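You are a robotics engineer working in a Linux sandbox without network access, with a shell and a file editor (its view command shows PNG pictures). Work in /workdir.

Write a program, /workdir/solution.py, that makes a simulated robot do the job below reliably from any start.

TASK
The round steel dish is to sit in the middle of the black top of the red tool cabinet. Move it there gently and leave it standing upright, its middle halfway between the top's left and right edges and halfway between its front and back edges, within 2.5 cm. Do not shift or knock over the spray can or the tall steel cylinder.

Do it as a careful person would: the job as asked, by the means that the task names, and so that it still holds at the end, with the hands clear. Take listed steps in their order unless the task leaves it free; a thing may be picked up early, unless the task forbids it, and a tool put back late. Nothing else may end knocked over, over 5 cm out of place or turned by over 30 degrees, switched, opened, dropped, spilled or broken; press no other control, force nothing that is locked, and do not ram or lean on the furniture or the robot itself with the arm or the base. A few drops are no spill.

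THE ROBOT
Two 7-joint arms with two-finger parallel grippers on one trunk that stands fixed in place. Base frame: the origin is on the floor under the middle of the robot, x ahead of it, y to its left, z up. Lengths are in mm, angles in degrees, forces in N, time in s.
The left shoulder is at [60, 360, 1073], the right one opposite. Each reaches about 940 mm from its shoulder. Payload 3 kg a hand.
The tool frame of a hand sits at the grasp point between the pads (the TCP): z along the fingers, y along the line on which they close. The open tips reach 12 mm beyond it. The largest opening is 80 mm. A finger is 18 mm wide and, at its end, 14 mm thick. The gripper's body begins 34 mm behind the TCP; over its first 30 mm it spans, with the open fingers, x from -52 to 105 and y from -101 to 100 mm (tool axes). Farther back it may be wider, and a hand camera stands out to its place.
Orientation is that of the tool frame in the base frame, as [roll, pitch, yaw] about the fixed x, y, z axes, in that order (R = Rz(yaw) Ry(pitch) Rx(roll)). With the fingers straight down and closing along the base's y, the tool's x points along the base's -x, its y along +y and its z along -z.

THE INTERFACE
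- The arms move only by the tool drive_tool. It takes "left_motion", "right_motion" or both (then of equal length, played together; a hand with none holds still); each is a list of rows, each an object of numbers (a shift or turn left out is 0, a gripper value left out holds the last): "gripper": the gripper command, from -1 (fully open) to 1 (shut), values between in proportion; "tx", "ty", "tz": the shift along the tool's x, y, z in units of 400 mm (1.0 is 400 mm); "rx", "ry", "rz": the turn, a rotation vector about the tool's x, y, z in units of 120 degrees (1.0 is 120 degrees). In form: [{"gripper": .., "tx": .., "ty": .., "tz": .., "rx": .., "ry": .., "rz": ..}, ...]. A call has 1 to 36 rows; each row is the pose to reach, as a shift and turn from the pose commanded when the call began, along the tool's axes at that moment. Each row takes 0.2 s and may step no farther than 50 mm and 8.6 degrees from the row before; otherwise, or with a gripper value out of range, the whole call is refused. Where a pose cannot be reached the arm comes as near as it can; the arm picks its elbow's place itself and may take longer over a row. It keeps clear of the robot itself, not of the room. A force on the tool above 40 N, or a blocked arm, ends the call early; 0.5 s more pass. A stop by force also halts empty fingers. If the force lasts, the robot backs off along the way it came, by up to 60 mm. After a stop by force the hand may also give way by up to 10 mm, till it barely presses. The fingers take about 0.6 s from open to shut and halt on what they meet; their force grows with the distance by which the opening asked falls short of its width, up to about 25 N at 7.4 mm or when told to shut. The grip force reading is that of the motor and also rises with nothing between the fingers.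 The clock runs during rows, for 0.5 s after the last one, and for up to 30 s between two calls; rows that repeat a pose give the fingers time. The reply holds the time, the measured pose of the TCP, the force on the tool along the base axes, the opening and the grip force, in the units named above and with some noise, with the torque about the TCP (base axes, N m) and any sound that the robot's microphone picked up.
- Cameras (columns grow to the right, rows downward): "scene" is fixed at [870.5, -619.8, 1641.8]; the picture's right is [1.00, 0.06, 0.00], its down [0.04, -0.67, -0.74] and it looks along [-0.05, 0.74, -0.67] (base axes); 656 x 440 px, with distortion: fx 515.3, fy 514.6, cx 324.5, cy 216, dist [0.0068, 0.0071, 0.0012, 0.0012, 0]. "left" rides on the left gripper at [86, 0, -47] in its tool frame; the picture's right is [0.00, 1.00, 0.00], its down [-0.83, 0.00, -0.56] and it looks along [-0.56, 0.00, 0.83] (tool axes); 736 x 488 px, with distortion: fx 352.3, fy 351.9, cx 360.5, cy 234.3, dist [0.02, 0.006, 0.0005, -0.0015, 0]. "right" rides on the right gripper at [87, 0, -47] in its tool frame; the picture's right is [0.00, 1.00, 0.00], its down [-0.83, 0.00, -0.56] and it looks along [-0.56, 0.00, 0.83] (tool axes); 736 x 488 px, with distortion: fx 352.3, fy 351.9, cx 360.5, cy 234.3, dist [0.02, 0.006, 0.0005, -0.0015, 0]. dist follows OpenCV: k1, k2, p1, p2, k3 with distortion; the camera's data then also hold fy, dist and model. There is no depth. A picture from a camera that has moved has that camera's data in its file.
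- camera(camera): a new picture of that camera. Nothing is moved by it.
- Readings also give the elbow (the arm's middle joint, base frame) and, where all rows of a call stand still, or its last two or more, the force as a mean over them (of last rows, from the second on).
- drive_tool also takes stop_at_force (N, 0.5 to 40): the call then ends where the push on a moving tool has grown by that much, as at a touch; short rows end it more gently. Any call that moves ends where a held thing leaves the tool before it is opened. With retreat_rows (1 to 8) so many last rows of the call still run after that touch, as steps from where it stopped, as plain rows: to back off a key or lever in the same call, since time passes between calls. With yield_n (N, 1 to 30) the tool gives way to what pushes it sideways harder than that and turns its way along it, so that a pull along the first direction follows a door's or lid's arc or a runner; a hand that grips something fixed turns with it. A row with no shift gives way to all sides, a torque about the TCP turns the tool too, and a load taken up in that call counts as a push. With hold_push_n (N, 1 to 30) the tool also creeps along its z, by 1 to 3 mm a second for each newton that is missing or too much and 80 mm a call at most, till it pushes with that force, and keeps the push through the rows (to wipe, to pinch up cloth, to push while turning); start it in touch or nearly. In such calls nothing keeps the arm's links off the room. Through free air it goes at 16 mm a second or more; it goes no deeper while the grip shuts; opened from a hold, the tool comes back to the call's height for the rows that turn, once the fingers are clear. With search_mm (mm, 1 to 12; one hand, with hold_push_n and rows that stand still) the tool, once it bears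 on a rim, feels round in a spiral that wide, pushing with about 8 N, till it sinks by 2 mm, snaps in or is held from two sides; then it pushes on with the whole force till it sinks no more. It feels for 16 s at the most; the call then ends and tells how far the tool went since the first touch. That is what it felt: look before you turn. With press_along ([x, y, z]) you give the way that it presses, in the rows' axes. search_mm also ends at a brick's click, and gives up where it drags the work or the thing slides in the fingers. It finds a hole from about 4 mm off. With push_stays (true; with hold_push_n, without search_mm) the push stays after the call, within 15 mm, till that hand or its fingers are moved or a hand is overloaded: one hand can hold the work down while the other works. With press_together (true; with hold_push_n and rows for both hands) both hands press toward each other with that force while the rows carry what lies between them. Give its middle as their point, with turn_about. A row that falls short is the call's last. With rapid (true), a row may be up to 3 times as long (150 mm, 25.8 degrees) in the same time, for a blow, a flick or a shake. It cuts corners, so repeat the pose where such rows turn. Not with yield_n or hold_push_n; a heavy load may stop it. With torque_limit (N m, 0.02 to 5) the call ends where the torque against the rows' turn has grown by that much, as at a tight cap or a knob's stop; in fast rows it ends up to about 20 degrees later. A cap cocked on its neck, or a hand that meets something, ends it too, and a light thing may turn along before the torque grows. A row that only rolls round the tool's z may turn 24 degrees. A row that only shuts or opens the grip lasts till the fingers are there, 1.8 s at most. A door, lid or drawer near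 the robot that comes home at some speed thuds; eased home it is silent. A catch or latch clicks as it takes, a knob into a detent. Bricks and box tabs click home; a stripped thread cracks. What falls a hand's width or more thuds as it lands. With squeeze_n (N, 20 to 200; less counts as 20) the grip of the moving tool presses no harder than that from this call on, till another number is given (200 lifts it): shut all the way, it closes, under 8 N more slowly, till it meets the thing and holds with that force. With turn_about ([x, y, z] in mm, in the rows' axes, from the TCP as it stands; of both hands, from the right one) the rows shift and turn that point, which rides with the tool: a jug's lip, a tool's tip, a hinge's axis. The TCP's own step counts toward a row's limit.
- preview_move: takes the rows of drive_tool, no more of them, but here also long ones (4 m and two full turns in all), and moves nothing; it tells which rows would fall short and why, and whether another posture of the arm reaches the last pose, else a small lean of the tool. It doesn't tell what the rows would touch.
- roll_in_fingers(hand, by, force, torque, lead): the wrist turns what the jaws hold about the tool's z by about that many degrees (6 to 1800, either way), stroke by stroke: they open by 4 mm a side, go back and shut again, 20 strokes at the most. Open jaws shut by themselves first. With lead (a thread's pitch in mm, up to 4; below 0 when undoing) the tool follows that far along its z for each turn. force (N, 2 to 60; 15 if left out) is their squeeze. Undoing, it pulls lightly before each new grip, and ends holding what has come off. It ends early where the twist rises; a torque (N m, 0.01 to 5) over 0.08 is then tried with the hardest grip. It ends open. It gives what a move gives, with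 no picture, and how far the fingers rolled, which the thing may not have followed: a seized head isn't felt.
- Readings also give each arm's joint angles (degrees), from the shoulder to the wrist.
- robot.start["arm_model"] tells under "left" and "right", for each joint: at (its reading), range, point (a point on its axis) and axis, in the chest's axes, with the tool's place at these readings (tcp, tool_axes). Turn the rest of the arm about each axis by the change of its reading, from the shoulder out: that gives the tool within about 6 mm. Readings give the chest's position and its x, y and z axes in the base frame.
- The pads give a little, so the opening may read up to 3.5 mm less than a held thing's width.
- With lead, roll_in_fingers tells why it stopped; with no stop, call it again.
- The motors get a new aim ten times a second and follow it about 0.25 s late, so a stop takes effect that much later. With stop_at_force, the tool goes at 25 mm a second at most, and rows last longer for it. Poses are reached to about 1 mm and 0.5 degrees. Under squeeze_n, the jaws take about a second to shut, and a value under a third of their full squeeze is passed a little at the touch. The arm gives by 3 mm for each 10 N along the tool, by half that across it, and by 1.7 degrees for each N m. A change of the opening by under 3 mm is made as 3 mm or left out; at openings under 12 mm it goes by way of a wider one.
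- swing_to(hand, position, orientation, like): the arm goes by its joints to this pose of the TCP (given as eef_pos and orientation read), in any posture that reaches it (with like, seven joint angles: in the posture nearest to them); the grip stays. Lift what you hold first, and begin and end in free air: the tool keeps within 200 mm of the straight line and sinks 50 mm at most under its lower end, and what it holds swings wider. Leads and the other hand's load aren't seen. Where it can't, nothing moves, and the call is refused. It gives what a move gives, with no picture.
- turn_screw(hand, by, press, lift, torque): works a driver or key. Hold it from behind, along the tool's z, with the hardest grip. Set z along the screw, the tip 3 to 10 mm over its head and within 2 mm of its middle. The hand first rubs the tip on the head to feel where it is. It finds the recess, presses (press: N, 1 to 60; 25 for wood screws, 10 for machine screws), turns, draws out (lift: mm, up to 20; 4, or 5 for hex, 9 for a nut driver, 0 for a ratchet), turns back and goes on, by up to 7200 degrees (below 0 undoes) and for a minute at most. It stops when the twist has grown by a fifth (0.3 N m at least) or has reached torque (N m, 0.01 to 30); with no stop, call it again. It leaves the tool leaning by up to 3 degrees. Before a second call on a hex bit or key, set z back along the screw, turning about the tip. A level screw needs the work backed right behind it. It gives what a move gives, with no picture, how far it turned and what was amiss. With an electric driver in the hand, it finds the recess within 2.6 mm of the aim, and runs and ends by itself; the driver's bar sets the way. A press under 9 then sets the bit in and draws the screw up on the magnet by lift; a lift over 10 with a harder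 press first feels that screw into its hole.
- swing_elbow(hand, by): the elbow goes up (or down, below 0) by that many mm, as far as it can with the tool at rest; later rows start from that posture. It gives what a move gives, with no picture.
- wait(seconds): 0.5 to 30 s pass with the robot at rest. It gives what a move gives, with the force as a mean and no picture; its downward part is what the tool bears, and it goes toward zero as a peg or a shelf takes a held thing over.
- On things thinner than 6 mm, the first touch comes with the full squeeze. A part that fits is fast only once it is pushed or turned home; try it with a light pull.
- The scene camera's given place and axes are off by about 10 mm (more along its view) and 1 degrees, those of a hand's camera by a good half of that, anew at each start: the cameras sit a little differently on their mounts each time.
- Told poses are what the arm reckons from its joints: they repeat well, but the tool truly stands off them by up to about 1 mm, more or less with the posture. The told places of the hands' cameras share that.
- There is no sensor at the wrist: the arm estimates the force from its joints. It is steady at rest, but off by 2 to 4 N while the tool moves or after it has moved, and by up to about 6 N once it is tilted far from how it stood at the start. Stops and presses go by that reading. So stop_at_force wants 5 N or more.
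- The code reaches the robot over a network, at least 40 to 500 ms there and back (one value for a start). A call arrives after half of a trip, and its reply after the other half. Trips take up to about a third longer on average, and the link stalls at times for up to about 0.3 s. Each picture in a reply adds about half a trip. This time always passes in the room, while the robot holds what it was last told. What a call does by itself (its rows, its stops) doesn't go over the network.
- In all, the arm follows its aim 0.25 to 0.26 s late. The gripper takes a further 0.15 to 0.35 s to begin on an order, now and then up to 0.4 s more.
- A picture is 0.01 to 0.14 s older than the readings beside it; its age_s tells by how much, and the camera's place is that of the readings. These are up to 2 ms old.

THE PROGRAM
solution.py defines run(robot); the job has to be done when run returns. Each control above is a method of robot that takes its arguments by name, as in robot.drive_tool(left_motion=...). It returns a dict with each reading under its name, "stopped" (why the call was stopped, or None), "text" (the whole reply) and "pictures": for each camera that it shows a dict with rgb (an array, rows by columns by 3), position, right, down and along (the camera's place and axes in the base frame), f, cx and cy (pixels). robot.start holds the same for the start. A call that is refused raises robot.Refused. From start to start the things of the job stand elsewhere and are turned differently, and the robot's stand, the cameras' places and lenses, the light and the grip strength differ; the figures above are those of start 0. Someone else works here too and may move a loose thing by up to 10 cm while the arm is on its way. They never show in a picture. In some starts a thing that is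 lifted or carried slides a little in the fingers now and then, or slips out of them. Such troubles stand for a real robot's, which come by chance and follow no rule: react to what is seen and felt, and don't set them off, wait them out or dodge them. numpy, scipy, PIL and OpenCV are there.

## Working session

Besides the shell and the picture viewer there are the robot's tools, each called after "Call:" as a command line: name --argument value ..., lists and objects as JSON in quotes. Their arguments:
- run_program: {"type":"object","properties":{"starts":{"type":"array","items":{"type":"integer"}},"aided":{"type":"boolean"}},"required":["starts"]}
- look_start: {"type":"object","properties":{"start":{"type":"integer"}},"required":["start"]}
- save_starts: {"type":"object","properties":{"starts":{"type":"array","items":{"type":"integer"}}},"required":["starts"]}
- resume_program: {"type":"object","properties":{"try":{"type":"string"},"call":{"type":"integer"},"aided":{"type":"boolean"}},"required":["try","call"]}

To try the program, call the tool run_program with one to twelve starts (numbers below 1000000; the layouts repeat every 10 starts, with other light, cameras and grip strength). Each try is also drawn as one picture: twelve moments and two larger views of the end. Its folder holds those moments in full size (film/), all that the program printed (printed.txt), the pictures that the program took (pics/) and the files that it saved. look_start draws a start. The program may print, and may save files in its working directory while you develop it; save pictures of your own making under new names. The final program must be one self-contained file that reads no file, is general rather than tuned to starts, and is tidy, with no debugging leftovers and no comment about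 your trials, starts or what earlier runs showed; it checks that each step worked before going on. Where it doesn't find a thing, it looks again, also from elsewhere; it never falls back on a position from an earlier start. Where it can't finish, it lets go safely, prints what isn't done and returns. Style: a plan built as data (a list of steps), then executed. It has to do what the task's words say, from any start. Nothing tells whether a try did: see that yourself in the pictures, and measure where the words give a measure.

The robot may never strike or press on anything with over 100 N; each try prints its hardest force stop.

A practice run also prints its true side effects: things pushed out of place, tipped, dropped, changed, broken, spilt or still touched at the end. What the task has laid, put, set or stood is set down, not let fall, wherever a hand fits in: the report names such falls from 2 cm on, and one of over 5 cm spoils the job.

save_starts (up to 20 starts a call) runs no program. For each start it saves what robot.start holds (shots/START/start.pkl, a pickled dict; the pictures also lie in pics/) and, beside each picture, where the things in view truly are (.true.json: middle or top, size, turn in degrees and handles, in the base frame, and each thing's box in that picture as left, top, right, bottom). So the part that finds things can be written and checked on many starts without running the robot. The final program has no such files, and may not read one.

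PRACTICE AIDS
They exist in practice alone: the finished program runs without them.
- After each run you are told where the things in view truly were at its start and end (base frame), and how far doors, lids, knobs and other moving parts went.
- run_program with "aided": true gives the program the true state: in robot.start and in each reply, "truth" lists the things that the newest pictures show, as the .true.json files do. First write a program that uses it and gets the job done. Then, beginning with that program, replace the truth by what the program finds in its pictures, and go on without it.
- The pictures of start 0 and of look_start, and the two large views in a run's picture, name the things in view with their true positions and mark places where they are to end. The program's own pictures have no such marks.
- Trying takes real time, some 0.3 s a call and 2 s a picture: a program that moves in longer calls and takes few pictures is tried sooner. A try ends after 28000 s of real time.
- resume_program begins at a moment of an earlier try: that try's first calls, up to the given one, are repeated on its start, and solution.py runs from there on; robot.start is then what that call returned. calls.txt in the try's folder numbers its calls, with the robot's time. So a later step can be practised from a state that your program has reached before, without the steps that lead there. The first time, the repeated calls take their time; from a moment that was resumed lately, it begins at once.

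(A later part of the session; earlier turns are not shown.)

```bash
cd /workdir && cat src/a_head.py src/b_see.py
```

```text
"""Set the steel dish in the middle of the black top of the red tool cabinet.

The top is found by its red lip, and the same edges correct the cameras' mounts.
One hand pinches the dish's wall, carries it just above the top and sets it down.
Lengths are in mm, angles in degrees, forces in N, all in the base frame.
"""
import itertools
from collections import namedtuple

import cv2
import numpy as np
from scipy import fft
from scipy.optimize import least_squares
from scipy.spatial.transform import Rotation

UP = np.array([0.0, 0.0, 1.0])
HANDS = ("left", "right")
CAMERAS = ("scene",) + HANDS

TOLERANCE = 25.0
SIGHT_ERROR = 5.0
CLOSE_ENOUGH = 13.0

# Sizes of the things.
Shape = namedtuple("Shape", "radius height")
SHAPES = {"dish": Shape(75, 41), "spray can": Shape(33, 176), "steel cylinder": Shape(23, 115)}
OBSTACLES = ("spray can", "steel cylinder")
TOP_HALF = np.array([221.0, 331.0])
LIP_HEIGHT = 12.0
LIP_WIDTH = 9.0


class Trouble(Exception):
    """A step did not have the effect that it should have."""


def unit(vectors):
    return vectors / np.linalg.norm(vectors, axis=-1, keepdims=True)


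def heading(angle):
    """Level unit vector(s) at that angle from the x axis."""
    a = np.radians(angle)
    return np.stack([np.cos(a), np.sin(a), np.zeros_like(a)], axis=-1)


def level_distance(a, b):
    return np.linalg.norm((a - b)[..., :2], axis=-1)


# ---------------------------------------------------------------- the arms' shape

# Spheres (x, y, z, radius) in the tool frame round the gripper's body, camera and wrist.
HAND_SPHERES = np.array(
    [(-12, y, -62, 36) for y in range(-78, 79, 26)]
    + [(-5, y, -95, 42) for y in range(-64, 65, 32)]
    + [(88, 0, -58, 32), (60, 0, -95, 24), (0, 0, -135, 54), (0, 0, -185, 55), (0, 0, -240, 55)],
    dtype=float)
LINK_RADIUS = 65.0

Pose = namedtuple("Pose", "point axes")


def finger_spheres(opening):
    return np.array([(0, side * (opening / 2 + out), z, radius) for side in (-1, 1)
                     for out, z, radius in ((8, 1, 13), (15, -13, 14), (21, -28, 17))])


def placed(spheres, pose):
    return np.c_[pose.point + spheres[:, :3] @ pose.axes.T, spheres[:, 3]]


class Arm:
    """Where an arm's wrist and elbow stand for a pose of its tool."""

    def __init__(self, start, hand):
        model = start["arm_model"][hand]
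        joints, tool_z = np.array(model["point"]), np.array(model["tool_axes"])[2]
        self.shoulder = start["chest position"] + joints[0] @ np.array(start["chest axes"])
        self.upper = np.linalg.norm(joints[3] - joints[0])
        self.fore = np.linalg.norm(joints[4] - joints[3])
        to_wrist = joints[4] - model["tcp"]
        self.wrist_back = -to_wrist @ tool_z
        self.wrist_aside = np.linalg.norm(np.cross(to_wrist, tool_z))
        self.roll_sense = np.sign(tool_z @ model["axis"][6])
        self.roll_range = model["range"][6]

    def raised_elbow(self, wrist):
        span, along = np.linalg.norm(wrist - self.shoulder), unit(wrist - self.shoulder)
        ahead = (span ** 2 + self.upper ** 2 - self.fore ** 2) / (2 * span)
        rise = np.sqrt(max(self.upper ** 2 - ahead ** 2, 0))
        return self.shoulder + ahead * along + rise * unit(UP - along[2] * along)

    def posture(self, pose, known_elbow=None):
        """The wrist, the elbow and the angle of the last joint."""
        tool_x, _, tool_z = pose.axes.T
        wrist = flange = pose.point - self.wrist_back * tool_z
        for _ in range(3):
            elbow = self.raised_elbow(wrist) if known_elbow is None else known_elbow
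            aside = unit(elbow - flange - (elbow - flange) @ tool_z * tool_z)
            wrist = flange + self.wrist_aside * aside
        roll = np.degrees(np.arctan2(-aside @ pose.axes[:, 1], aside @ tool_x))
        return wrist, elbow, self.roll_sense * roll

    def spheres(self, pose, opening, wrist, elbow):
        links = np.r_[np.linspace(wrist, elbow, 9), np.linspace(elbow, self.shoulder, 6)]
        return np.r_[placed(np.r_[finger_spheres(opening), HAND_SPHERES], pose),
                     np.c_[links, np.full(len(links), LINK_RADIUS)]]


# ---------------------------------------------------------------- seeing

# How far a camera may sit off its told pose: shift (mm) and turn (degrees) in its own axes.
MOUNT_SPREAD = np.array([[10, 10, 20, 1.2, 1.2, 1.2]] + 2 * [[4, 4, 6, 0.6, 0.6, 0.6]])
EDGE_SPREAD = 1.0
RED_LEVEL = 0.2
DARK_LEVEL = 95
CHANCE_SIGN = 0.4
FOUND_SCORE = {"dish": 0.25, "spray can": 0.45, "steel cylinder": 0.45}

Trace = namedtuple("Trace", "rays sides outer")


class View:
    """One picture, to be read at points of the base frame; what the robot hides reads NaN."""

    def __init__(self, camera, picture, mount, robot_spheres):
        self.camera, self.mount = camera, mount
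        self.told_place = np.array(picture["position"], float)
        self.told_axes = np.array([picture[key] for key in ("right", "down", "along")], float)
        self.focal = np.array([picture["f"], picture.get("fy", picture["f"])])
        self.centre = np.array([picture["cx"], picture["cy"]])
        self.lens = np.array(picture.get("dist", np.zeros(5)), float)
        rgb = cv2.GaussianBlur(np.asarray(picture["rgb"], np.float32), (0, 0), 0.6)
        rgb[self.covered_by(robot_spheres, rgb.shape[:2])] = np.nan
        self.grey = rgb.mean(axis=2)
        self.red_excess = rgb[..., 0] - rgb[..., 1:].max(axis=2)
        self.redness = self.red_excess / (3 * self.grey + 25)

    def pose(self, mount=None):
        mount = self.mount if mount is None else mount
        turn = Rotation.from_rotvec(mount[3:], degrees=True).as_matrix()
        return self.told_place + mount[:3] @ self.told_axes, turn @ self.told_axes

    def local(self, points):
        place, axes = self.pose()
        return (points - place) @ axes.T

    def pixels(self, points):
        local = self.local(points)
        depth = np.maximum(local[..., 2], 1e-3)
        x, y = np.clip(local[..., 0] / depth, -3, 3), np.clip(local[..., 1] / depth, -3, 3)
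        k1, k2, p1, p2, k3 = self.lens
        r2 = np.minimum(x * x + y * y, 2)
        gain = 1 + r2 * (k1 + r2 * (k2 + r2 * k3))
        bent = (x * gain + 2 * p1 * x * y + p2 * (r2 + 2 * x * x),
                y * gain + 2 * p2 * x * y + p1 * (r2 + 2 * y * y))
        return np.stack(bent, axis=-1) * self.focal + self.centre

    def rays(self, pixels):
        flat = (pixels[:, None] - self.centre) / self.focal
        return np.c_[cv2.undistortPoints(flat, np.eye(3), self.lens)[:, 0], np.ones(len(flat))]

    def covered_by(self, spheres, shape):
        mask = np.zeros(shape, np.uint8)
        skin = unit(np.array([d for d in itertools.product((-1, 0, 1), repeat=3) if any(d)]))
        for sphere in spheres[self.local(spheres[:, :3])[:, 2] > spheres[:, 3]]:
            outline = self.pixels(sphere[:3] + 1.15 * sphere[3] * skin).astype(np.int32)
            cv2.fillConvexPoly(mask, cv2.convexHull(outline), 1)
        return mask > 0

    def read(self, layer, points):
        return read_pixels(layer, self.pixels(points))


def read_pixels(layer, pixels):
    return cv2.remap(layer, pixels.astype(np.float32), None, cv2.INTER_LINEAR,
                     borderMode=cv2.BORDER_CONSTANT, borderValue=np.nan)


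class Top(namedtuple("Top", "middle yaw")):
    """The black top: its middle and the heading of its short axis."""

    def outward(self, sides):
        return heading(self.yaw + 90.0 * sides)

    def crest(self, sides, outer):
        """Middle of the lip's outer or inner upper edge on those sides."""
        reach = TOP_HALF[sides % 2] + LIP_WIDTH * outer
        return self.middle + self.outward(sides) * reach[:, None] + LIP_HEIGHT * UP

    def room(self, point):
        """How far the point lies inside the nearest edge."""
        return np.min(TOP_HALF - np.abs(self.outward(np.arange(2)) @ (point - self.middle)))

    def grid(self, cell, border):
        u, v = (cell * np.arange(-n, n + 1) for n in (TOP_HALF // cell).astype(int) + border)
        return (self.middle + u[:, None, None] * self.outward(0)
                + v[None, :, None] * self.outward(1))


def guess_top(views, cell=10):
    """Search place, height and heading for a dark rectangle with a red border."""
    x, y = np.meshgrid(np.arange(100, 1700, cell), np.arange(-1000, 1000, cell), indexing="ij")
    du, dv = np.meshgrid(*(cell * n * fft.fftfreq(n) for n in x.shape), indexing="ij")
    yaws = np.arange(-90, 90, 3)
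    c, s = (f(np.radians(yaws))[:, None, None] for f in (np.cos, np.sin))
    outside = np.maximum(np.abs(c * du + s * dv) - TOP_HALF[0],
                         np.abs(c * dv - s * du) - TOP_HALF[1])
    patterns = np.array([np.exp(-(outside / 14) ** 2), outside < -20], np.float32)
    patterns = fft.rfft2(patterns / patterns.sum(axis=(2, 3), keepdims=True))

    layers, near = [], np.ones((7, 7), np.uint8)
    for view in views:
        dark = ((view.grey < DARK_LEVEL) & (view.redness < RED_LEVEL / 2)).astype(np.float32)
        mat = cv2.morphologyEx(dark, cv2.MORPH_OPEN, near)
        layers.append((cv2.dilate(cv2.dilate(mat, near) * (view.redness > RED_LEVEL), near), dark))

    guesses = []
    for z in range(700, 1160, 15):
        plane = np.stack([x, y, np.full_like(x, z)], axis=-1).astype(float)
        seen = np.array([view.read(np.dstack(pair), plane) for view, pair in zip(views, layers)])
        votes = np.moveaxis(np.nansum(seen, axis=0), -1, 0)
        lip, dark = fft.irfft2(fft.rfft2(votes)[:, None] * patterns, x.shape)
        score = lip * dark
        k, i, j = np.unravel_index(score.argmax(), score.shape)
        guesses.append((score.max(), Top(plane[i, j], float(yaws[k]))))
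    return max(guesses, key=lambda guess: guess[0])[1]


def trace_lip(view, top, span):
    """Find the lip's outline within span pixels of where it is expected."""
    count = 30
    sides = np.repeat(np.arange(4), count)
    outer = top.outward(sides) @ (view.pose()[0] - top.middle) < TOP_HALF[sides % 2]
    along = top.outward(sides + 1)
    shares = np.tile(np.linspace(-0.93, 0.93, count), 4) * TOP_HALF[(sides + 1) % 2]
    points = top.crest(sides, outer) + shares[:, None] * along
    pixels = view.pixels(points)
    normal = unit(view.pixels(points + along) - pixels + 1e-9)[:, ::-1] * (-1, 1)
    steps = np.arange(-span - 30, span + 3, 0.5)
    scan = pixels[:, None] + steps[None, :, None] * normal[:, None]
    grey, redness, excess = (read_pixels(layer, scan)
                             for layer in (view.grey, view.redness, view.red_excess))
    offsets = np.full(len(sides), np.nan)
    for k, red in enumerate(redness > RED_LEVEL):
        first = red.argmax()
        edge = first + red[first:].argmin() if outer[k] else first
        if first >= 8 and edge < len(steps) - 4 and np.all(grey[k, first - 8:first] < DARK_LEVEL):
            rising = np.arange(edge - 4, edge + 4)[::-1 if outer[k] else 1]
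            rise = np.maximum.accumulate(excess[k, rising])
            offsets[k] = np.interp((rise[0] + rise[-1]) / 2, rise, steps[rising])
    found = np.abs(offsets) <= span
    rays = view.rays(pixels + np.where(found, offsets, 0)[:, None] * normal)
    return Trace(rays[found], sides[found], outer[found])


def lip_misses(view, trace, top, mount):
    """By how many pixels the traced rays miss the lip of that top."""
    place, axes = view.pose(mount)
    crest = top.crest(trace.sides, trace.outer)
    lines = np.cross(top.outward(trace.sides + 1), crest - place) @ axes.T
    return view.focal[0] * np.sum(lines * trace.rays, axis=1) / np.linalg.norm(lines[:, :2], axis=1)


def fit_top(views, top, mounts):
    """Fit the top and the cameras' mounts (in place) to the lip; None if a side is not seen."""
    def unpack(values):
        return Top(values[:3], values[3]), values[4:].reshape(mounts.shape)

    def misses(values):
        trial, trial_mounts = unpack(values)
        return np.concatenate([lip_misses(view, trace, trial, trial_mounts[CAMERAS.index(view.camera)])
                               for view, trace in zip(views, traces)])

    def cost(values, soft):
        miss = misses(values)
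        robust = np.sign(miss) * soft * np.sqrt(np.log1p((miss / soft) ** 2))
        return np.r_[robust / EDGE_SPREAD, values[4:] / MOUNT_SPREAD.ravel()]

    for span, soft in ((26, 4.0), (10, 1.5), (4, 0.7)):
        traces = [trace_lip(view, top, span) for view in views]
        values = least_squares(cost, np.r_[top.middle, top.yaw, mounts.ravel()],
                               args=(soft,), x_scale="jac", ftol=1e-5, max_nfev=25).x
        top, mounts[:] = unpack(values)
    sides = np.concatenate([trace.sides for trace in traces])[np.abs(misses(values)) < 1.5]
    return top if np.bincount(sides, minlength=4).min() >= 15 else None


class Overhead:
    """A view as level slices over the top, read on circles round every place of a grid."""

    CELL, BORDER = 2, 42

    def __init__(self, view, top):
        self.view, self.grid = view, top.grid(self.CELL, self.BORDER)

    def circles(self, layer, height, radii):
        level, b = self.view.read(layer, self.grid + height * UP), self.BORDER
        spokes = heading(np.arange(0.0, 360, 10))[:, :2] / self.CELL
        return [np.array([level[b + i:i - b, b + j:j - b]
                          for i, j in np.rint(radius * spokes).astype(int)]) for radius in radii]

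    def contrast(self, height, bright_radius, dark_radius):
        bright, dark = self.circles(self.view.grey + 10, height, (bright_radius, dark_radius))
        return np.tanh(2 * np.maximum(np.log(bright / dark), 0))

    def signs(self, thing):
        """Signs (0 to 1, NaN if hidden) that the thing stands at each place."""
        radius, height = SHAPES[thing]
        if thing == "dish":  # a bright rim on a dark ground
            return self.contrast(height, radius - 3, radius + 4)
        if thing == "steel cylinder":  # a bright ring round a dark bore
            return self.contrast(height, radius - 3.5, radius - 11)
        cap = [self.circles(self.view.redness, z, [radius - 4])[0] for z in (height, height - 42)]
        return np.clip(np.concatenate(cap) / RED_LEVEL - 0.3, 0, 1)


def find_thing(thing, views, top):
    """The point of the top on which the thing stands, or None if the views do not show it."""
    score = 0
    for view in views:
        signs = Overhead(view, top).signs(thing)
        score = score + np.nansum(signs - CHANCE_SIGN, axis=0) / len(signs)
    score = cv2.GaussianBlur(score, (0, 0), 0.7)
    best = np.unravel_index(score.argmax(), score.shape)
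    return top.grid(Overhead.CELL, 0)[best] if score[best] > FOUND_SCORE[thing] else None
```

```bash
cd /workdir && cat src/c_choose.py src/d_do.py; cat dev/log_tail.py dev/build.sh; cat dev/lib.py
```

```text
# ---------------------------------------------------------------- choosing grip and route

WALL_LEAN = 20.0  # the dish's wall leans outward by this much
GRIP_RADIUS, GRIP_HEIGHT = 68.0, 31.0  # the pinched point of the wall, from the dish's foot
OPENING = 36.0
HOVER, NEAR = 210.0, 65.0  # stops of the hand, back along its fingers from the grip
LIFT = 22.0
LEAST_GAP, AMPLE_GAP = 6.0, 45.0


class Grip(namedtuple("Grip", "hand bearing flip")):
    """A pinch of the dish's wall at that bearing from its middle, fingers along the wall."""

    def pose(self, foot, back=0.0):
        out, lean = heading(self.bearing), np.radians(WALL_LEAN)
        z = -np.cos(lean) * UP - np.sin(lean) * out
        y = self.flip * (np.cos(lean) * out - np.sin(lean) * UP)
        point = foot + GRIP_RADIUS * out + GRIP_HEIGHT * UP - back * z
        return Pose(point, np.c_[np.cross(y, z), y, z])


def along_route(route, spacing):
    return np.concatenate([np.linspace(a, b, 2 + int(level_distance(a, b) / spacing))
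                           for a, b in zip(route, route[1:])])


def dish_gap(feet, places):
    """Least gap between the dish, standing at any of these points, and the other things."""
    return min(level_distance(feet, places[thing]).min() - SHAPES[thing].radius
               for thing in OBSTACLES) - SHAPES["dish"].radius


def arm_gap(spheres, places):
    """Least gap between these spheres and the things that must not be touched."""
    gaps = []
    for thing in OBSTACLES:
        aside = level_distance(spheres[:, :3], places[thing]) - SHAPES[thing].radius
        above = spheres[:, 2] - places[thing][2] - SHAPES[thing].height
        gaps.append(np.hypot(np.maximum(aside, 0), np.maximum(above, 0)) - spheres[:, 3])
    return np.min(gaps)


def leeway(arm, grip, route, places):
    """The least that is left over the whole transfer, of gaps to things and of the arm's reach."""
    poses = [grip.pose(foot, back) for foot in (route[0], route[-1])
             for back in np.linspace(0, HOVER, 7)]
    poses += [grip.pose(foot + LIFT * UP) for foot in along_route(route, 25)]
    least = np.inf
    for pose in poses:
        wrist, elbow, roll = arm.posture(pose)
        spare_reach = arm.upper + arm.fore - np.linalg.norm(wrist - arm.shoulder)
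        least = min(least, 2 * (spare_reach - 4),
                    arm_gap(arm.spheres(pose, OPENING, wrist, elbow), places))
        if least < LEAST_GAP or abs(roll) > 135 or not arm.roll_range[0] + 8 < roll < arm.roll_range[1] - 8:
            return -np.inf
    return least


def routes(top, places):
    """Clear routes for the dish, best first: to the middle, next to it, or a part of the way."""
    start = places["dish"]
    way = top.middle - start
    across = unit(np.cross(UP, way))
    ends = [top.middle]
    if level_distance(start, top.middle) > TOLERANCE - SIGHT_ERROR:
        beside = top.middle + CLOSE_ENOUGH * heading(np.arange(0.0, 360, 15))
        ends += [max(beside, key=lambda end: dish_gap(end, places))]
        ends += [start + share * way + shift * across for share in (0.75, 0.5, 0.25)
                 for shift in (0, -70, 70)]
    for end, detour in itertools.product(ends, (0, -60, 60, -120, 120, -190, 190)):
        route = [start, (start + end) / 2 + detour * across, end] if detour else [start, end]
        wanted = min(20, dish_gap(start, places) - 1, dish_gap(end, places) - 1)
        if (dish_gap(end, places) >= LEAST_GAP and dish_gap(along_route(route, 5), places) >= wanted
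                and all(top.room(foot) > SHAPES["dish"].radius for foot in route[1:])):
            yield route


def transfers(arms, top, places):
    """Grips and routes that are in reach and keep off the other things, best first."""
    for route in routes(top, places):
        rated = []
        for hand, turn, flip in itertools.product(HANDS, range(-90, 91, 15), (1, -1)):
            home = arms[hand].shoulder - (route[0] + route[-1]) / 2
            grip = Grip(hand, np.degrees(np.arctan2(home[1], home[0])) + turn, flip)
            room = leeway(arms[hand], grip, route, places)
            if room >= LEAST_GAP:
                rated.append((min(room, AMPLE_GAP) + 0.02 * room - 0.1 * abs(turn), grip))
        for _, grip in sorted(rated, reverse=True)[:4]:
            yield grip, route


# ---------------------------------------------------------------- moving

FULL_OPENING = 80.0
ROW_SECONDS, MOST_ROWS = 0.2, 36
TRAVEL_SPEED, NEAR_SPEED, CARRY_SPEED, TOUCH_SPEED = 220.0, 130.0, 80.0, 24.0
TURN_SPEED = 40.0


class Body:
    """The robot with its latest readings."""

    def __init__(self, robot):
        self.robot, self.readings = robot, robot.start
        self.arms = {hand: Arm(robot.start, hand) for hand in HANDS}

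    def pose(self, hand):
        turn = Rotation.from_euler("xyz", self.readings[f"{hand}_orientation"], degrees=True)
        return Pose(np.array(self.readings[f"{hand}_eef_pos"], float), turn.as_matrix())

    def opening(self, hand):
        return self.readings[f"{hand}_width"]

    def upward_force(self, hand):
        return self.readings[f"{hand}_ft_force"][2]

    def spheres_before(self, camera):
        """The parts of the robot that this camera can have in view."""
        parts = []
        for hand, arm in self.arms.items():
            pose, opening = self.pose(hand), self.opening(hand)
            wrist, elbow, _ = arm.posture(pose, np.array(self.readings[f"{hand}_elbow"]))
            parts.append(placed(finger_spheres(opening), pose) if hand == camera
                         else arm.spheres(pose, opening, wrist, elbow))
        return np.concatenate(parts)

    def change(self, hand, target):
        """Shift and turn from the hand's pose to the target, in the tool's axes."""
        point, axes = self.pose(hand)
        turn = Rotation.from_matrix(axes.T @ target.axes).as_rotvec(degrees=True)
        return (target.point - point) @ axes, turn

    def row(self, hand, target, share=1.0):
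        shift, turn = self.change(hand, target)
        values = share * np.r_[shift / 400, turn / 120]
        return dict(zip(("tx", "ty", "tz", "rx", "ry", "rz"), values.tolist()))

    def can_reach(self, hand, poses):
        reply = self.robot.preview_move(**{f"{hand}_motion": [self.row(hand, p) for p in poses]})
        return f"{hand} hand would fall short" not in reply

    def drive(self, motions, **options):
        rows = {f"{hand}_motion": motion for hand, motion in motions.items()}
        self.readings = self.robot.drive_tool(**rows, **options)
        return self.readings["stopped"]

    def move(self, targets, speed, **options):
        """Take the hands straight to their targets, easing in and out; tells what stopped them."""
        far, turned = np.max([np.linalg.norm(self.change(*target), axis=1)
                              for target in targets.items()], axis=0)
        seconds = 1.5 * max(far / speed, turned / TURN_SPEED)
        times = np.linspace(0, 1, int(np.clip(np.ceil(seconds / ROW_SECONDS), 2, MOST_ROWS)) + 1)
        return self.drive({hand: [self.row(hand, target, t * t * (3 - 2 * t)) for t in times[1:]]
                           for hand, target in targets.items()}, **options)

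    def set_opening(self, hand, opening, rows=5):
        widths = np.r_[np.linspace(self.opening(hand), opening, rows + 1)[1:], opening]
        commands = np.clip(1 - 2 * widths / FULL_OPENING, -1, 1)
        return self.drive({hand: [{"gripper": command} for command in commands.tolist()]})


def watching(point, target, most_lean=22.0):
    """A pose at that point in which the hand's camera has the target in view above the fingers."""
    way = target - point
    lean = np.degrees(np.arctan2(np.hypot(*way[:2]) + 90, 35 - way[2])) - 29
    angles = [np.degrees(np.arctan2(way[1], way[0])), 180 - np.clip(lean, 0, most_lean)]
    return Pose(np.array(point, float), Rotation.from_euler("ZY", angles, degrees=True).as_matrix())


# ---------------------------------------------------------------- the steps

AHEAD = np.array([800.0, 0.0, 900.0])
LOOKOUTS = [{"left": (540, 250, 1370), "right": (520, -170, 1360)},
            {"left": (580, 100, 1340), "right": (450, -320, 1330)},
            {"left": (480, 380, 1330), "right": (560, -40, 1340)}]
PARKED = {"left": (400, 360, 1330), "right": (400, -360, 1330)}
TOUCH_FORCE = 6.0
WALL_READS = (0.8, 12.0)  # opening of fingers that hold the dish's wall
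MOST_TRANSFERS = 8


class Job:
    """What is known of the scene, and the steps that plans are made of."""

    def __init__(self, robot):
        self.body = Body(robot)
        self.mounts = np.zeros((len(CAMERAS), 6))
        self.views = [self.view(*item) for item in robot.start["pictures"].items()]
        self.top = None
        self.places = {}
        self.working_hand = None  # the hand that is down among the things
        self.pinch_height = None  # height of the hand when it took the standing dish

    def view(self, camera, picture):
        mount = self.mounts[CAMERAS.index(camera)]
        return View(camera, picture, mount, self.body.spheres_before(camera))

    def take_views(self, cameras):
        return [self.view(camera, self.body.robot.camera(camera=camera)["pictures"][camera])
                for camera in cameras]

    def refit_top(self, views):
        self.views = self.views[:6] + self.views[6:][-9:] + views
        top = fit_top(self.views, self.top or guess_top(self.views), self.mounts)
        if top is None:
            self.mounts[:] = 0
        self.top = top

    def locate(self, things, views):
        """Note where the things stand; tells how far each one that was seen has moved."""
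        moved = {}
        for thing in things:
            place = find_thing(thing, views, self.top)
            if place is not None:
                moved[thing] = level_distance(place, self.places.get(thing, place))
                self.places[thing] = place
        return moved

    def off_middle(self):
        return level_distance(self.places["dish"], self.top.middle)

    def holding(self, hand):
        return WALL_READS[0] < self.body.opening(hand) < WALL_READS[1]

    def go(self, targets, speed, slack=8.0):
        stopped = self.body.move(targets, speed)
        miss = max(np.linalg.norm(self.body.change(*target)[0]) for target in targets.items())
        if miss > slack:
            raise Trouble(stopped or f"a hand ended {miss:.0f} mm from its aim")

    def survey(self):
        """Stand back and find the top and all things on it, from more places if need be."""
        views = []
        for lookout in LOOKOUTS:
            target = self.top.middle if self.top else AHEAD
            self.go({hand: watching(lookout[hand], target) for hand in HANDS}, TRAVEL_SPEED, 60)
            fresh = self.take_views(CAMERAS)
            views = [view for view in views if view.camera != "scene"] + fresh
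            self.refit_top(fresh)
            missing = SHAPES.keys() - self.locate(SHAPES, views) if self.top else {"cabinet's top"}
            if not missing:
                return
        raise Trouble("not seen: " + ", ".join(sorted(missing)))

    def choose_transfer(self):
        for grip, route in transfers(self.body.arms, self.top, self.places):
            poses = [grip.pose(route[0], HOVER), *map(grip.pose, route), grip.pose(route[-1], HOVER)]
            if self.body.can_reach(grip.hand, poses):
                return grip, route
        raise Trouble("no grip on the dish is in reach and clear of the other things")

    def open_fingers(self, hand):
        self.body.set_opening(hand, OPENING)
        if abs(self.body.opening(hand) - OPENING) > 6:
            raise Trouble("the fingers did not open")
        self.pinch_height = None

    def hover(self, grip):
        targets = {hand: watching(PARKED[hand], self.top.middle) for hand in HANDS}
        targets[grip.hand] = grip.pose(self.places["dish"], HOVER)
        self.go(targets, TRAVEL_SPEED, 15)

    def look_again(self):
        """Make sure that everything still stands where the plan has it."""
        views = self.take_views(CAMERAS)
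        self.refit_top(views)
        moved = self.locate(SHAPES, views) if self.top else {}
        if "dish" not in moved:
            raise Trouble("the dish is not in sight")
        self.expect_unmoved(moved)

    def look_at_route(self, hand):
        views = self.take_views([camera for camera in CAMERAS if camera != hand])
        self.expect_unmoved(self.locate(OBSTACLES, views))

    @staticmethod
    def expect_unmoved(moved):
        for thing, distance in moved.items():
            if distance > 15:
                raise Trouble(f"the {thing} stands {distance:.0f} mm from where it was")

    def come_near(self, grip):
        self.working_hand = grip.hand
        self.go({grip.hand: grip.pose(self.places["dish"], NEAR)}, NEAR_SPEED)

    def straddle_wall(self, grip):
        """Lower the fingers on both sides of the wall; ease off if a tip touches the bottom."""
        target = grip.pose(self.places["dish"])
        stopped = self.body.move({grip.hand: target}, TOUCH_SPEED, stop_at_force=TOUCH_FORCE + 1)
        short = np.linalg.norm(self.body.change(grip.hand, target)[0])
        if short > 9:
            raise Trouble(f"the fingers stopped {short:.0f} mm early")
        if stopped:
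            self.go({grip.hand: grip.pose(self.places["dish"], short + 3)}, TOUCH_SPEED)

    def pinch(self, hand):
        height = self.body.pose(hand).point[2]
        self.body.set_opening(hand, 0)
        if not self.holding(hand):
            raise Trouble(f"the fingers shut to {self.body.opening(hand):.1f} mm, not on the wall")
        self.pinch_height = height

    def carry(self, grip, foot=None):
        """Hold the dish just clear of the top: over that point, or else where it is."""
        target = grip.pose(self.places["dish"] if foot is None else foot)
        target.point[2] = self.pinch_height + LIFT
        self.go({grip.hand: target}, TOUCH_SPEED if foot is None else CARRY_SPEED)
        if not self.holding(grip.hand):
            raise Trouble("the dish has left the fingers")

    def set_down(self, hand):
        """Lower the dish until the top bears it."""
        point, axes = self.body.pose(hand)
        target = Pose(np.r_[point[:2], self.pinch_height - 1], axes)
        hanging = self.body.upward_force(hand)
        for _ in range(4):
            self.body.move({hand: target}, TOUCH_SPEED * 0.7, stop_at_force=TOUCH_FORCE)
            is_down = self.body.pose(hand).point[2] < self.pinch_height + 3
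            is_borne = self.body.upward_force(hand) > hanging + TOUCH_FORCE
            if is_down or is_borne or not self.holding(hand):
                return
        raise Trouble("the dish did not come down on the top")

    def withdraw(self, hand):
        """Draw the hand back along its fingers, to above everything on the top."""
        point, axes = self.body.pose(hand)
        target = Pose(point - HOVER * axes[:, 2], axes)
        self.go({hand: target}, NEAR_SPEED, 25)
        self.working_hand = None


# ---------------------------------------------------------------- the plans

Step = namedtuple("Step", "name action arguments")

SURVEY_PLAN = [Step("stand back and look", Job.survey, ())]


def transfer_plan(grip, route):
    hand = grip.hand
    return [
        Step("go above the dish", Job.hover, (grip,)),
        Step("check the scene from above", Job.look_again, ()),
        Step("ready the fingers", Job.open_fingers, (hand,)),
        Step("come near the rim", Job.come_near, (grip,)),
        Step("check the scene from near", Job.look_again, ()),
        Step("straddle the wall", Job.straddle_wall, (grip,)),
        Step("check the route", Job.look_at_route, (hand,)),
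        Step("pinch the wall", Job.pinch, (hand,)),
        Step("lift the dish", Job.carry, (grip,)),
        *[Step("carry the dish", Job.carry, (grip, foot)) for foot in route[1:]],
        Step("set the dish down", Job.set_down, (hand,)),
        Step("let go", Job.open_fingers, (hand,)),
        Step("withdraw", Job.withdraw, (hand,)),
    ]


def back_out_plan(job):
    """Steps that leave the dish standing and the hand clear, from wherever a plan broke off."""
    hand = job.working_hand
    if hand is None:
        return []
    plan = [Step("let go", Job.open_fingers, (hand,)), Step("withdraw", Job.withdraw, (hand,))]
    if job.pinch_height is not None and job.holding(hand):
        plan.insert(0, Step("set the dish down", Job.set_down, (hand,)))
    return plan


def execute(job, plan):
    """Take the steps in order, up to the first that fails; tells whether all of them worked."""
    for step in plan:
        try:
            step.action(job, *step.arguments)
        except (Trouble, job.body.robot.Refused) as trouble:
            print(f"Could not {step.name}: {trouble}")
            return False
    return True


def run(robot):
    job = Job(robot)
    for attempt in range(MOST_TRANSFERS + 1):
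        if not execute(job, SURVEY_PLAN):
            print("Not done: the dish could not be seen to stand in the middle of the top.")
            return
        if job.off_middle() <= CLOSE_ENOUGH or attempt == MOST_TRANSFERS:
            break
        try:
            plan = transfer_plan(*job.choose_transfer())
        except Trouble as trouble:
            print(f"No plan: {trouble}")
            break
        if not execute(job, plan):
            for step in back_out_plan(job):
                execute(job, [step])
    verdict = "Done" if job.off_middle() <= TOLERANCE - SIGHT_ERROR else "Not done"
    print(f"{verdict}: the dish stands {job.off_middle():.0f} mm from the middle of the top.")


# ---- development logging
import pickle as _pk
_N=[0]
_tv=Job.take_views
def _take(self,cameras):
    pics={};truth=None
    for c in cameras:
        r=self.body.robot.camera(camera=c);pics[c]=r['pictures'][c];truth=(truth or [])+list(r.get('truth',[]))
    if _N[0]==0:_pk.dump(self.body.robot.start,open('start.pkl','wb'))
    _pk.dump((self.body.readings,pics,truth),open('look%02d.pkl'%_N[0],'wb'));_N[0]+=1
    return [self.view(c,p) for c,p in pics.items()]
Job.take_views=_take
_ex=execute
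def execute(job,plan):
    for s in plan:
        ok=_ex(job,[s]);r=job.body.readings
        a=s.arguments[0] if s.arguments else None;h=getattr(a,'hand',a)
        if h is None or 'check' in s.name:
            print('#',s.name,r['time'],'top',job.top and (job.top.middle.round(1).tolist(),round(float(job.top.yaw),2)),[p[:2].round().tolist() for p in job.places.values()])
        else:
            print('#',s.name,r['time'],h[0],r[h+'_eef_pos'],'F',r[h+'_ft_force'],'T',r[h+'_wrist_torque'],'w',r[h+'_width'],r[h+'_grasp_force'],(r['stopped'] or '')[:70],[l for l in r['text'].split('\n') if 'sound' in l or 'heard' in l])
            if 'above' in s.name: print('#   ',a,r[h+'_joint angles'])
            if 'truth' in job.body.robot.start and s.name.split()[0] in('pinch','lift','carry','set','let'):
                t=job.body.robot.camera(camera='scene')['truth'];print('#      truth',r[h+'_orientation'],[(x['centre'],x['tilt']) for x in t if 'dish' in x['name']])
        if not ok: return False
    return True
cd /workdir; cat src/*.py > solution.py; [ "$1" = log ] && cat dev/log_tail.py >> solution.py; python3 -m py_compile solution.py; wc -l solution.py
import pickle,json,glob,numpy as np,types,sys,os
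def load(parts=None):
    m=types.ModuleType('sol')
    src=''.join(open(f).read() for f in sorted(glob.glob('/workdir/src/*.py')))
    exec(compile(src,'sol','exec'),m.__dict__);return m
S=load()
from scipy.spatial.transform import Rotation
def views_of(start,r,pics,mounts):
    arms={h:S.Arm(start,h) for h in S.HANDS}
    out=[]
    for c,p in pics.items():
        sp=[]
        for h in S.HANDS:
            pose=S.Pose(np.array(r[h+'_eef_pos']),Rotation.from_euler('xyz',r[h+'_orientation'],degrees=True).as_matrix())
            if h==c: sp.append(S.placed(S.finger_spheres(r[h+'_width']),pose))
            else:
                w,e,roll=arms[h].posture(pose,np.array(r[h+'_elbow']))
                sp.append(arms[h].spheres(pose,r[h+'_width'],w,e))
        out.append(S.View(c,p,mounts[S.CAMERAS.index(c)],np.concatenate(sp)))
    return out
def shot(i):
    s=pickle.load(open(f'/workdir/shots/{i}/start.pkl','rb'))
    T={}
    for f in glob.glob(f'/workdir/shots/{i}/pics/*.true.json'):
        for t in json.load(open(f))['things']: T[t['name']]=np.array(t.get('centre',t.get('top')))
    return s,T
import cv2
NAMES={'dish':'steel parts dish','spray can':'penetrating oil can','steel cylinder':'bush drift'}
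def scoremaps(thing,V,top):
    out=[]
    for v in V:
        s=S.Overhead(v,top).signs(thing);out.append(cv2.GaussianBlur(np.nansum(s-S.CHANCE_SIGN,0)/len(s),(0,0),.7))
    return out
def judge(maps,top,truth):
    G=top.grid(2,0);sc=sum(maps);d=S.level_distance(G,truth)
    b=np.unravel_index(np.where(d<25,sc,-9).argmax(),sc.shape)
    return (G[b]-truth)[:2],float(sc[b]),float(sc[d>=25].max()),[round(float(m[b]),2) for m in maps],[round(float(m[d>=25].max()),2) for m in maps]
```

```bash
cd /workdir && ls runs/005_start4 && cat runs/005_start4/printed.txt | cut -c1-220; cat dev/t_things.py; cat dev/mont.py
```

```text
calls.txt
film
film.png
look00.pkl
look01.pkl
look02.pkl
look03.pkl
look04.pkl
pics
printed.txt
solution.py
start.pkl
# stand back and look 2.6 top ([800.2, 99.1, 960.7], 0.1) [[664.0, 29.0], [947.0, -113.0], [734.0, 303.0]]
# go above the dish 11.0 r [546.0, -45.5, 1189.5] F [0.7, -1.5, -0.1] T [0.07, 0.03, 0.01] w 79.9 0.1  []
#    Grip(hand='right', bearing=np.float64(-147.75489097086864), flip=1) [27.0, -8.5, 5.6, 117.0, 1.0, 51.5, -90.2]
# check the scene from above 11.0 top ([800.3, 99.6, 957.6], 0.02) [[664.0, 32.0], [954.0, -122.0], [736.0, 296.0]]
# ready the fingers 16.0 r [546.1, -45.6, 1188.7] F [0.6, -1.6, 0.4] T [0.08, 0.07, 0.0] w 36.0 0.0  []
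# come near the rim 18.4 r [588.0, -17.6, 1050.4] F [0.2, -3.4, 1.8] T [0.1, 0.07, 0.11] w 36.0 0.1  []
# check the scene from near 18.4 top ([800.6, 99.1, 957.6], -0.09) [[667.0, 25.0], [954.0, -123.0], [735.0, 295.0]]
# straddle the wall 25.1 r [609.2, -10.2, 988.4] F [0.2, 0.0, 2.0] T [-0.05, 0.09, 0.01] w 36.0 0.0  []
# check the route 25.1 top ([800.6, 99.1, 957.6], -0.09) [[667.0, 25.0], [954.0, -123.0], [735.0, 295.0]]
# pinch the wall 27.9 r [609.0, -9.8, 989.1] F [-0.6, 1.1, 3.0] T [-0.09, 0.0, 0.09] w 4.0 34.8  []
#      truth [-159.7, -0.4, -57.4] [([667.0, 25.0, 983.0], 2)]
# lift the dish 29.9 r [609.0, -11.8, 1009.0] F [1.4, -0.5, -1.8] T [-0.1, 0.29, -0.1] w 4.0 34.9  []
#      truth [-160.2, 0.2, -58.2] [([668.0, 22.0, 1002.0], 3)]
# carry the dish 33.6 r [742.1, 63.1, 1011.1] F [0.3, -0.2, -1.8] T [-0.29, 0.2, 0.01] w 4.0 35.1  []
#      truth [-160.1, 0.2, -57.7] [([800.0, 98.0, 1004.0], 3)]
# set the dish down 36.5 r [742.8, 62.9, 989.1] F [1.4, -0.7, 3.6] T [-0.24, 0.09, 0.17] w 4.0 35.3  []
#      truth [-159.6, -0.2, -57.7] [([801.0, 97.0, 983.0], 2)]
# let go 40.0 r [742.8, 62.8, 989.6] F [1.6, -1.2, 2.0] T [-0.07, 0.21, 0.08] w 36.0 0.0  []
#      truth [-159.8, -0.3, -57.6] [([801.0, 98.0, 981.0], 0)]
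# withdraw 43.2 r [682.1, 25.1, 1184.5] F [-0.4, -2.0, 0.8] T [0.19, -0.04, -0.16] w 36.0 0.0  []
# stand back and look 46.8 top ([800.4, 99.4, 958.0], -0.11) [[802.0, 97.0], [944.0, -111.0], [735.0, 304.0]]
Done: the dish stands 3 mm from the middle of the top.
from dev.lib import *
import time
R={k:[] for k in NAMES};E=[]
for i in range(60):
    s,T=shot(i);m=np.zeros((3,6))
    V=views_of(s,s,s['pictures'],m)
    top=S.fit_top(V,S.guess_top(V),m)
    if top is None: print(i,'NO TOP');continue
    e=top.middle-T['tool cabinet top'];E.append(e);t0=time.time();L=f'{i} {e.round(1)}'
    for k,n in NAMES.items():
        d,a,b,per,fal=judge(scoremaps(k,V,top),top,T[n]+e);R[k].append([*d,a,b,max(fal)])
        L+=f' | {d.round(0)} {a:.2f}/{b:.2f} {per} {max(fal)}'
    print(L,'%.1f'%(time.time()-t0))
print(np.mean(E,0),np.std(E,0))
for k in R: print(k,np.min(R[k],0).round(2),np.max(R[k],0).round(2))
import pickle,cv2,numpy as np,sys
def mont(ims,cols,scale=1.0):
    h=max(i.shape[0] for i in ims);w=max(i.shape[1] for i in ims)
    rows=(len(ims)+cols-1)//cols
    M=np.zeros((rows*h,cols*w,3),np.uint8)
    for k,i in enumerate(ims):
        M[(k//cols)*h:(k//cols)*h+i.shape[0],(k%cols)*w:(k%cols)*w+i.shape[1]]=i
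    return cv2.resize(M,None,fx=scale,fy=scale,interpolation=cv2.INTER_AREA)
if __name__=='__main__':
    for cam in ['scene','left','right']:
        ims=[]
        for i in range(20):
            im=pickle.load(open(f'shots/{i}/start.pkl','rb'))['pictures'][cam]['rgb'][:,:,::-1].copy()
            cv2.putText(im,str(i),(10,40),0,1.3,(0,255,0),2)
            ims.append(im)
        cv2.imwrite(f'dev/m_{cam}.png',mont(ims,4,0.7))
```

```bash
cd /workdir && cat runs/005_start9/printed.txt | cut -c1-260; cat runs/005_start0/printed.txt | cut -c1-260
```

```text
# stand back and look 2.6 top ([799.3, 145.9, 956.6], -0.31) [[806.0, -50.0], [974.0, -13.0], [604.0, 367.0]]
# go above the dish 10.2 l [677.7, 1.9, 1186.2] F [0.8, -0.4, 1.8] T [-0.08, 0.15, -0.16] w 80.0 0.0  []
#    Grip(hand='left', bearing=np.float64(157.20698035485788), flip=-1) [18.6, 16.6, 14.1, 86.3, -8.0, 57.6, -78.3]
# check the scene from above 10.2 top ([800.5, 149.5, 959.9], -0.02) [[808.0, -47.0], [976.0, -11.0], [607.0, 376.0]]
# ready the fingers 14.0 l [678.1, 2.8, 1186.2] F [0.8, -0.1, 1.6] T [-0.03, 0.13, -0.18] w 36.1 0.2  []
# come near the rim 16.4 l [725.1, -11.1, 1051.6] F [1.0, 1.1, 1.7] T [-0.24, 0.14, -0.01] w 36.1 0.0  []
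# check the scene from near 16.4 top ([800.4, 149.6, 960.5], 0.02) [[809.0, -46.0], [976.0, -10.0], [604.0, 368.0]]
# straddle the wall 23.2 l [746.0, -20.0, 991.7] F [0.1, -0.8, 1.9] T [0.09, 0.27, -0.1] w 36.1 0.0  []
# check the route 23.2 top ([800.4, 149.6, 960.5], 0.02) [[809.0, -46.0], [976.0, -10.0], [604.0, 368.0]]
# pinch the wall 26.0 l [745.2, -20.8, 991.1] F [0.4, -2.5, 2.0] T [0.24, 0.07, -0.12] w 4.6 25.4  []
#      truth [160.2, 0.0, 67.0] [([809.0, -46.0, 981.0], 0)]
# lift the dish 28.3 l [746.3, -18.9, 1013.8] F [0.2, -0.5, -2.5] T [0.12, 0.23, -0.23] w 4.4 26.3  []
#      truth [160.2, 0.1, 67.2] [([812.0, -44.0, 998.0], 0)]
# carry the dish 32.6 l [736.4, 172.7, 1013.4] F [1.1, -0.2, -2.7] T [0.05, 0.27, -0.12] w 4.4 25.7  []
#      truth [159.8, 0.1, 67.6] [([803.0, 148.0, 997.0], 0)]
Could not set the dish down: the dish did not come down on the top
# set the dish down 38.9 l [735.5, 172.7, 997.1] F [1.7, -0.1, 0.3] T [0.28, 0.29, -0.1] w 4.4 25.7 stopped in row 3 (left hand): the force on the tool changed by as much []
#      truth [159.7, 0.1, 67.6] [([802.0, 148.0, 981.0], 0)]
Could not set the dish down: the dish did not come down on the top
# set the dish down 43.5 l [735.6, 172.8, 997.1] F [0.7, 0.3, -0.2] T [0.0, 0.26, -0.15] w 4.4 25.8 stopped in row 2 (left hand): the force on the tool changed by as much []
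#      truth [159.8, 0.1, 67.6] [([802.0, 148.0, 981.0], 0)]
# let go 46.0 l [735.8, 172.8, 997.3] F [0.5, 0.0, 1.5] T [0.06, 0.09, -0.06] w 36.3 0.0  []
#      truth [159.8, 0.0, 67.6] [([802.0, 148.0, 981.0], 0)]
# withdraw 49.3 l [668.4, 200.4, 1194.5] F [0.9, -0.1, 1.8] T [0.08, 0.04, -0.23] w 36.3 0.0  []
# stand back and look 53.4 top ([800.8, 149.3, 960.7], 0.01) [[803.0, 147.0], [977.0, -9.0], [605.0, 367.0]]
Done: the dish stands 3 mm from the middle of the top.
# stand back and look 2.6 top ([848.0, 102.2, 952.8], 0.13) [[824.0, -36.0], [1004.0, 37.0], [778.0, 302.0]]
# go above the dish 11.7 l [695.9, 18.3, 1180.3] F [-0.5, 1.4, -0.8] T [0.08, -0.04, 0.07] w 79.9 0.0  []
#    Grip(hand='left', bearing=np.float64(157.1641521462951), flip=1) [20.3, 18.2, 10.1, 84.6, -6.6, 57.7, 99.0]
# check the scene from above 11.7 top ([849.6, 101.4, 958.0], -0.09) [[827.0, -37.0], [1007.0, 33.0], [780.0, 304.0]]
# ready the fingers 16.6 l [695.8, 18.3, 1180.6] F [-1.1, 1.7, -0.4] T [0.09, -0.05, 0.06] w 35.9 0.2  []
# come near the rim 19.0 l [743.9, -0.9, 1049.8] F [-0.6, 1.0, -1.0] T [-0.04, -0.27, 0.25] w 35.9 0.0  []
# check the scene from near 19.0 top ([849.6, 101.4, 957.9], -0.09) [[827.0, -39.0], [1008.0, 33.0], [780.0, 304.0]]
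# straddle the wall 25.8 l [764.2, -13.2, 989.2] F [1.5, 1.0, -1.4] T [0.01, 0.08, 0.23] w 35.9 0.0  []
# check the route 25.8 top ([849.6, 101.4, 957.9], -0.09) [[827.0, -39.0], [1008.0, 33.0], [780.0, 304.0]]
# pinch the wall 28.9 l [763.8, -13.6, 989.1] F [-0.9, 0.2, 0.1] T [0.13, 0.11, 0.14] w 4.1 25.1  []
#      truth [-160.3, -0.4, -113.1] [([828.0, -36.0, 982.0], 1)]
# lift the dish 31.1 l [764.8, -11.2, 1011.0] F [0.8, 2.6, -3.2] T [0.08, 0.36, -0.02] w 4.4 25.4  []
#      truth [-159.7, 0.2, -112.6] [([830.0, -33.0, 1004.0], 0)]
# carry the dish 34.8 l [785.1, 128.4, 1011.4] F [-0.4, 1.6, -2.8] T [0.14, 0.27, -0.01] w 3.7 25.1  []
#      truth [-160.3, 0.1, -112.7] [([853.0, 105.0, 994.0], 3)]
Could not set the dish down: the dish did not come down on the top
# set the dish down 41.2 l [784.8, 128.5, 998.7] F [-0.1, 0.5, -1.3] T [0.19, -0.11, 0.06] w 3.7 25.8 stopped in row 4 (left hand): the force on the tool changed by as much []
#      truth [-160.1, 0.0, -112.8] [([853.0, 107.0, 981.0], 0)]
Could not set the dish down: the dish did not come down on the top
# set the dish down 46.7 l [784.8, 128.9, 998.5] F [0.9, 1.5, -2.2] T [0.09, 0.2, 0.2] w 3.7 25.2 stopped in row 4 (left hand): the force on the tool changed by as much []
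#      truth [-160.1, -0.1, -112.9] [([853.0, 107.0, 981.0], 0)]
# let go 49.2 l [785.5, 129.0, 998.3] F [-1.0, 1.7, 0.1] T [-0.1, -0.11, 0.24] w 36.6 0.0  []
#      truth [-160.1, -0.1, -113.0] [([854.0, 107.0, 981.0], 0)]
# withdraw 52.6 l [720.9, 156.2, 1196.7] F [-0.3, 1.6, -0.8] T [0.08, -0.08, 0.19] w 36.6 0.1  []
# stand back and look 56.9 top ([849.7, 101.5, 957.3], -0.09) [[854.0, 110.0], [1006.0, 35.0], [780.0, 302.0]]
Done: the dish stands 9 mm from the middle of the top.
```

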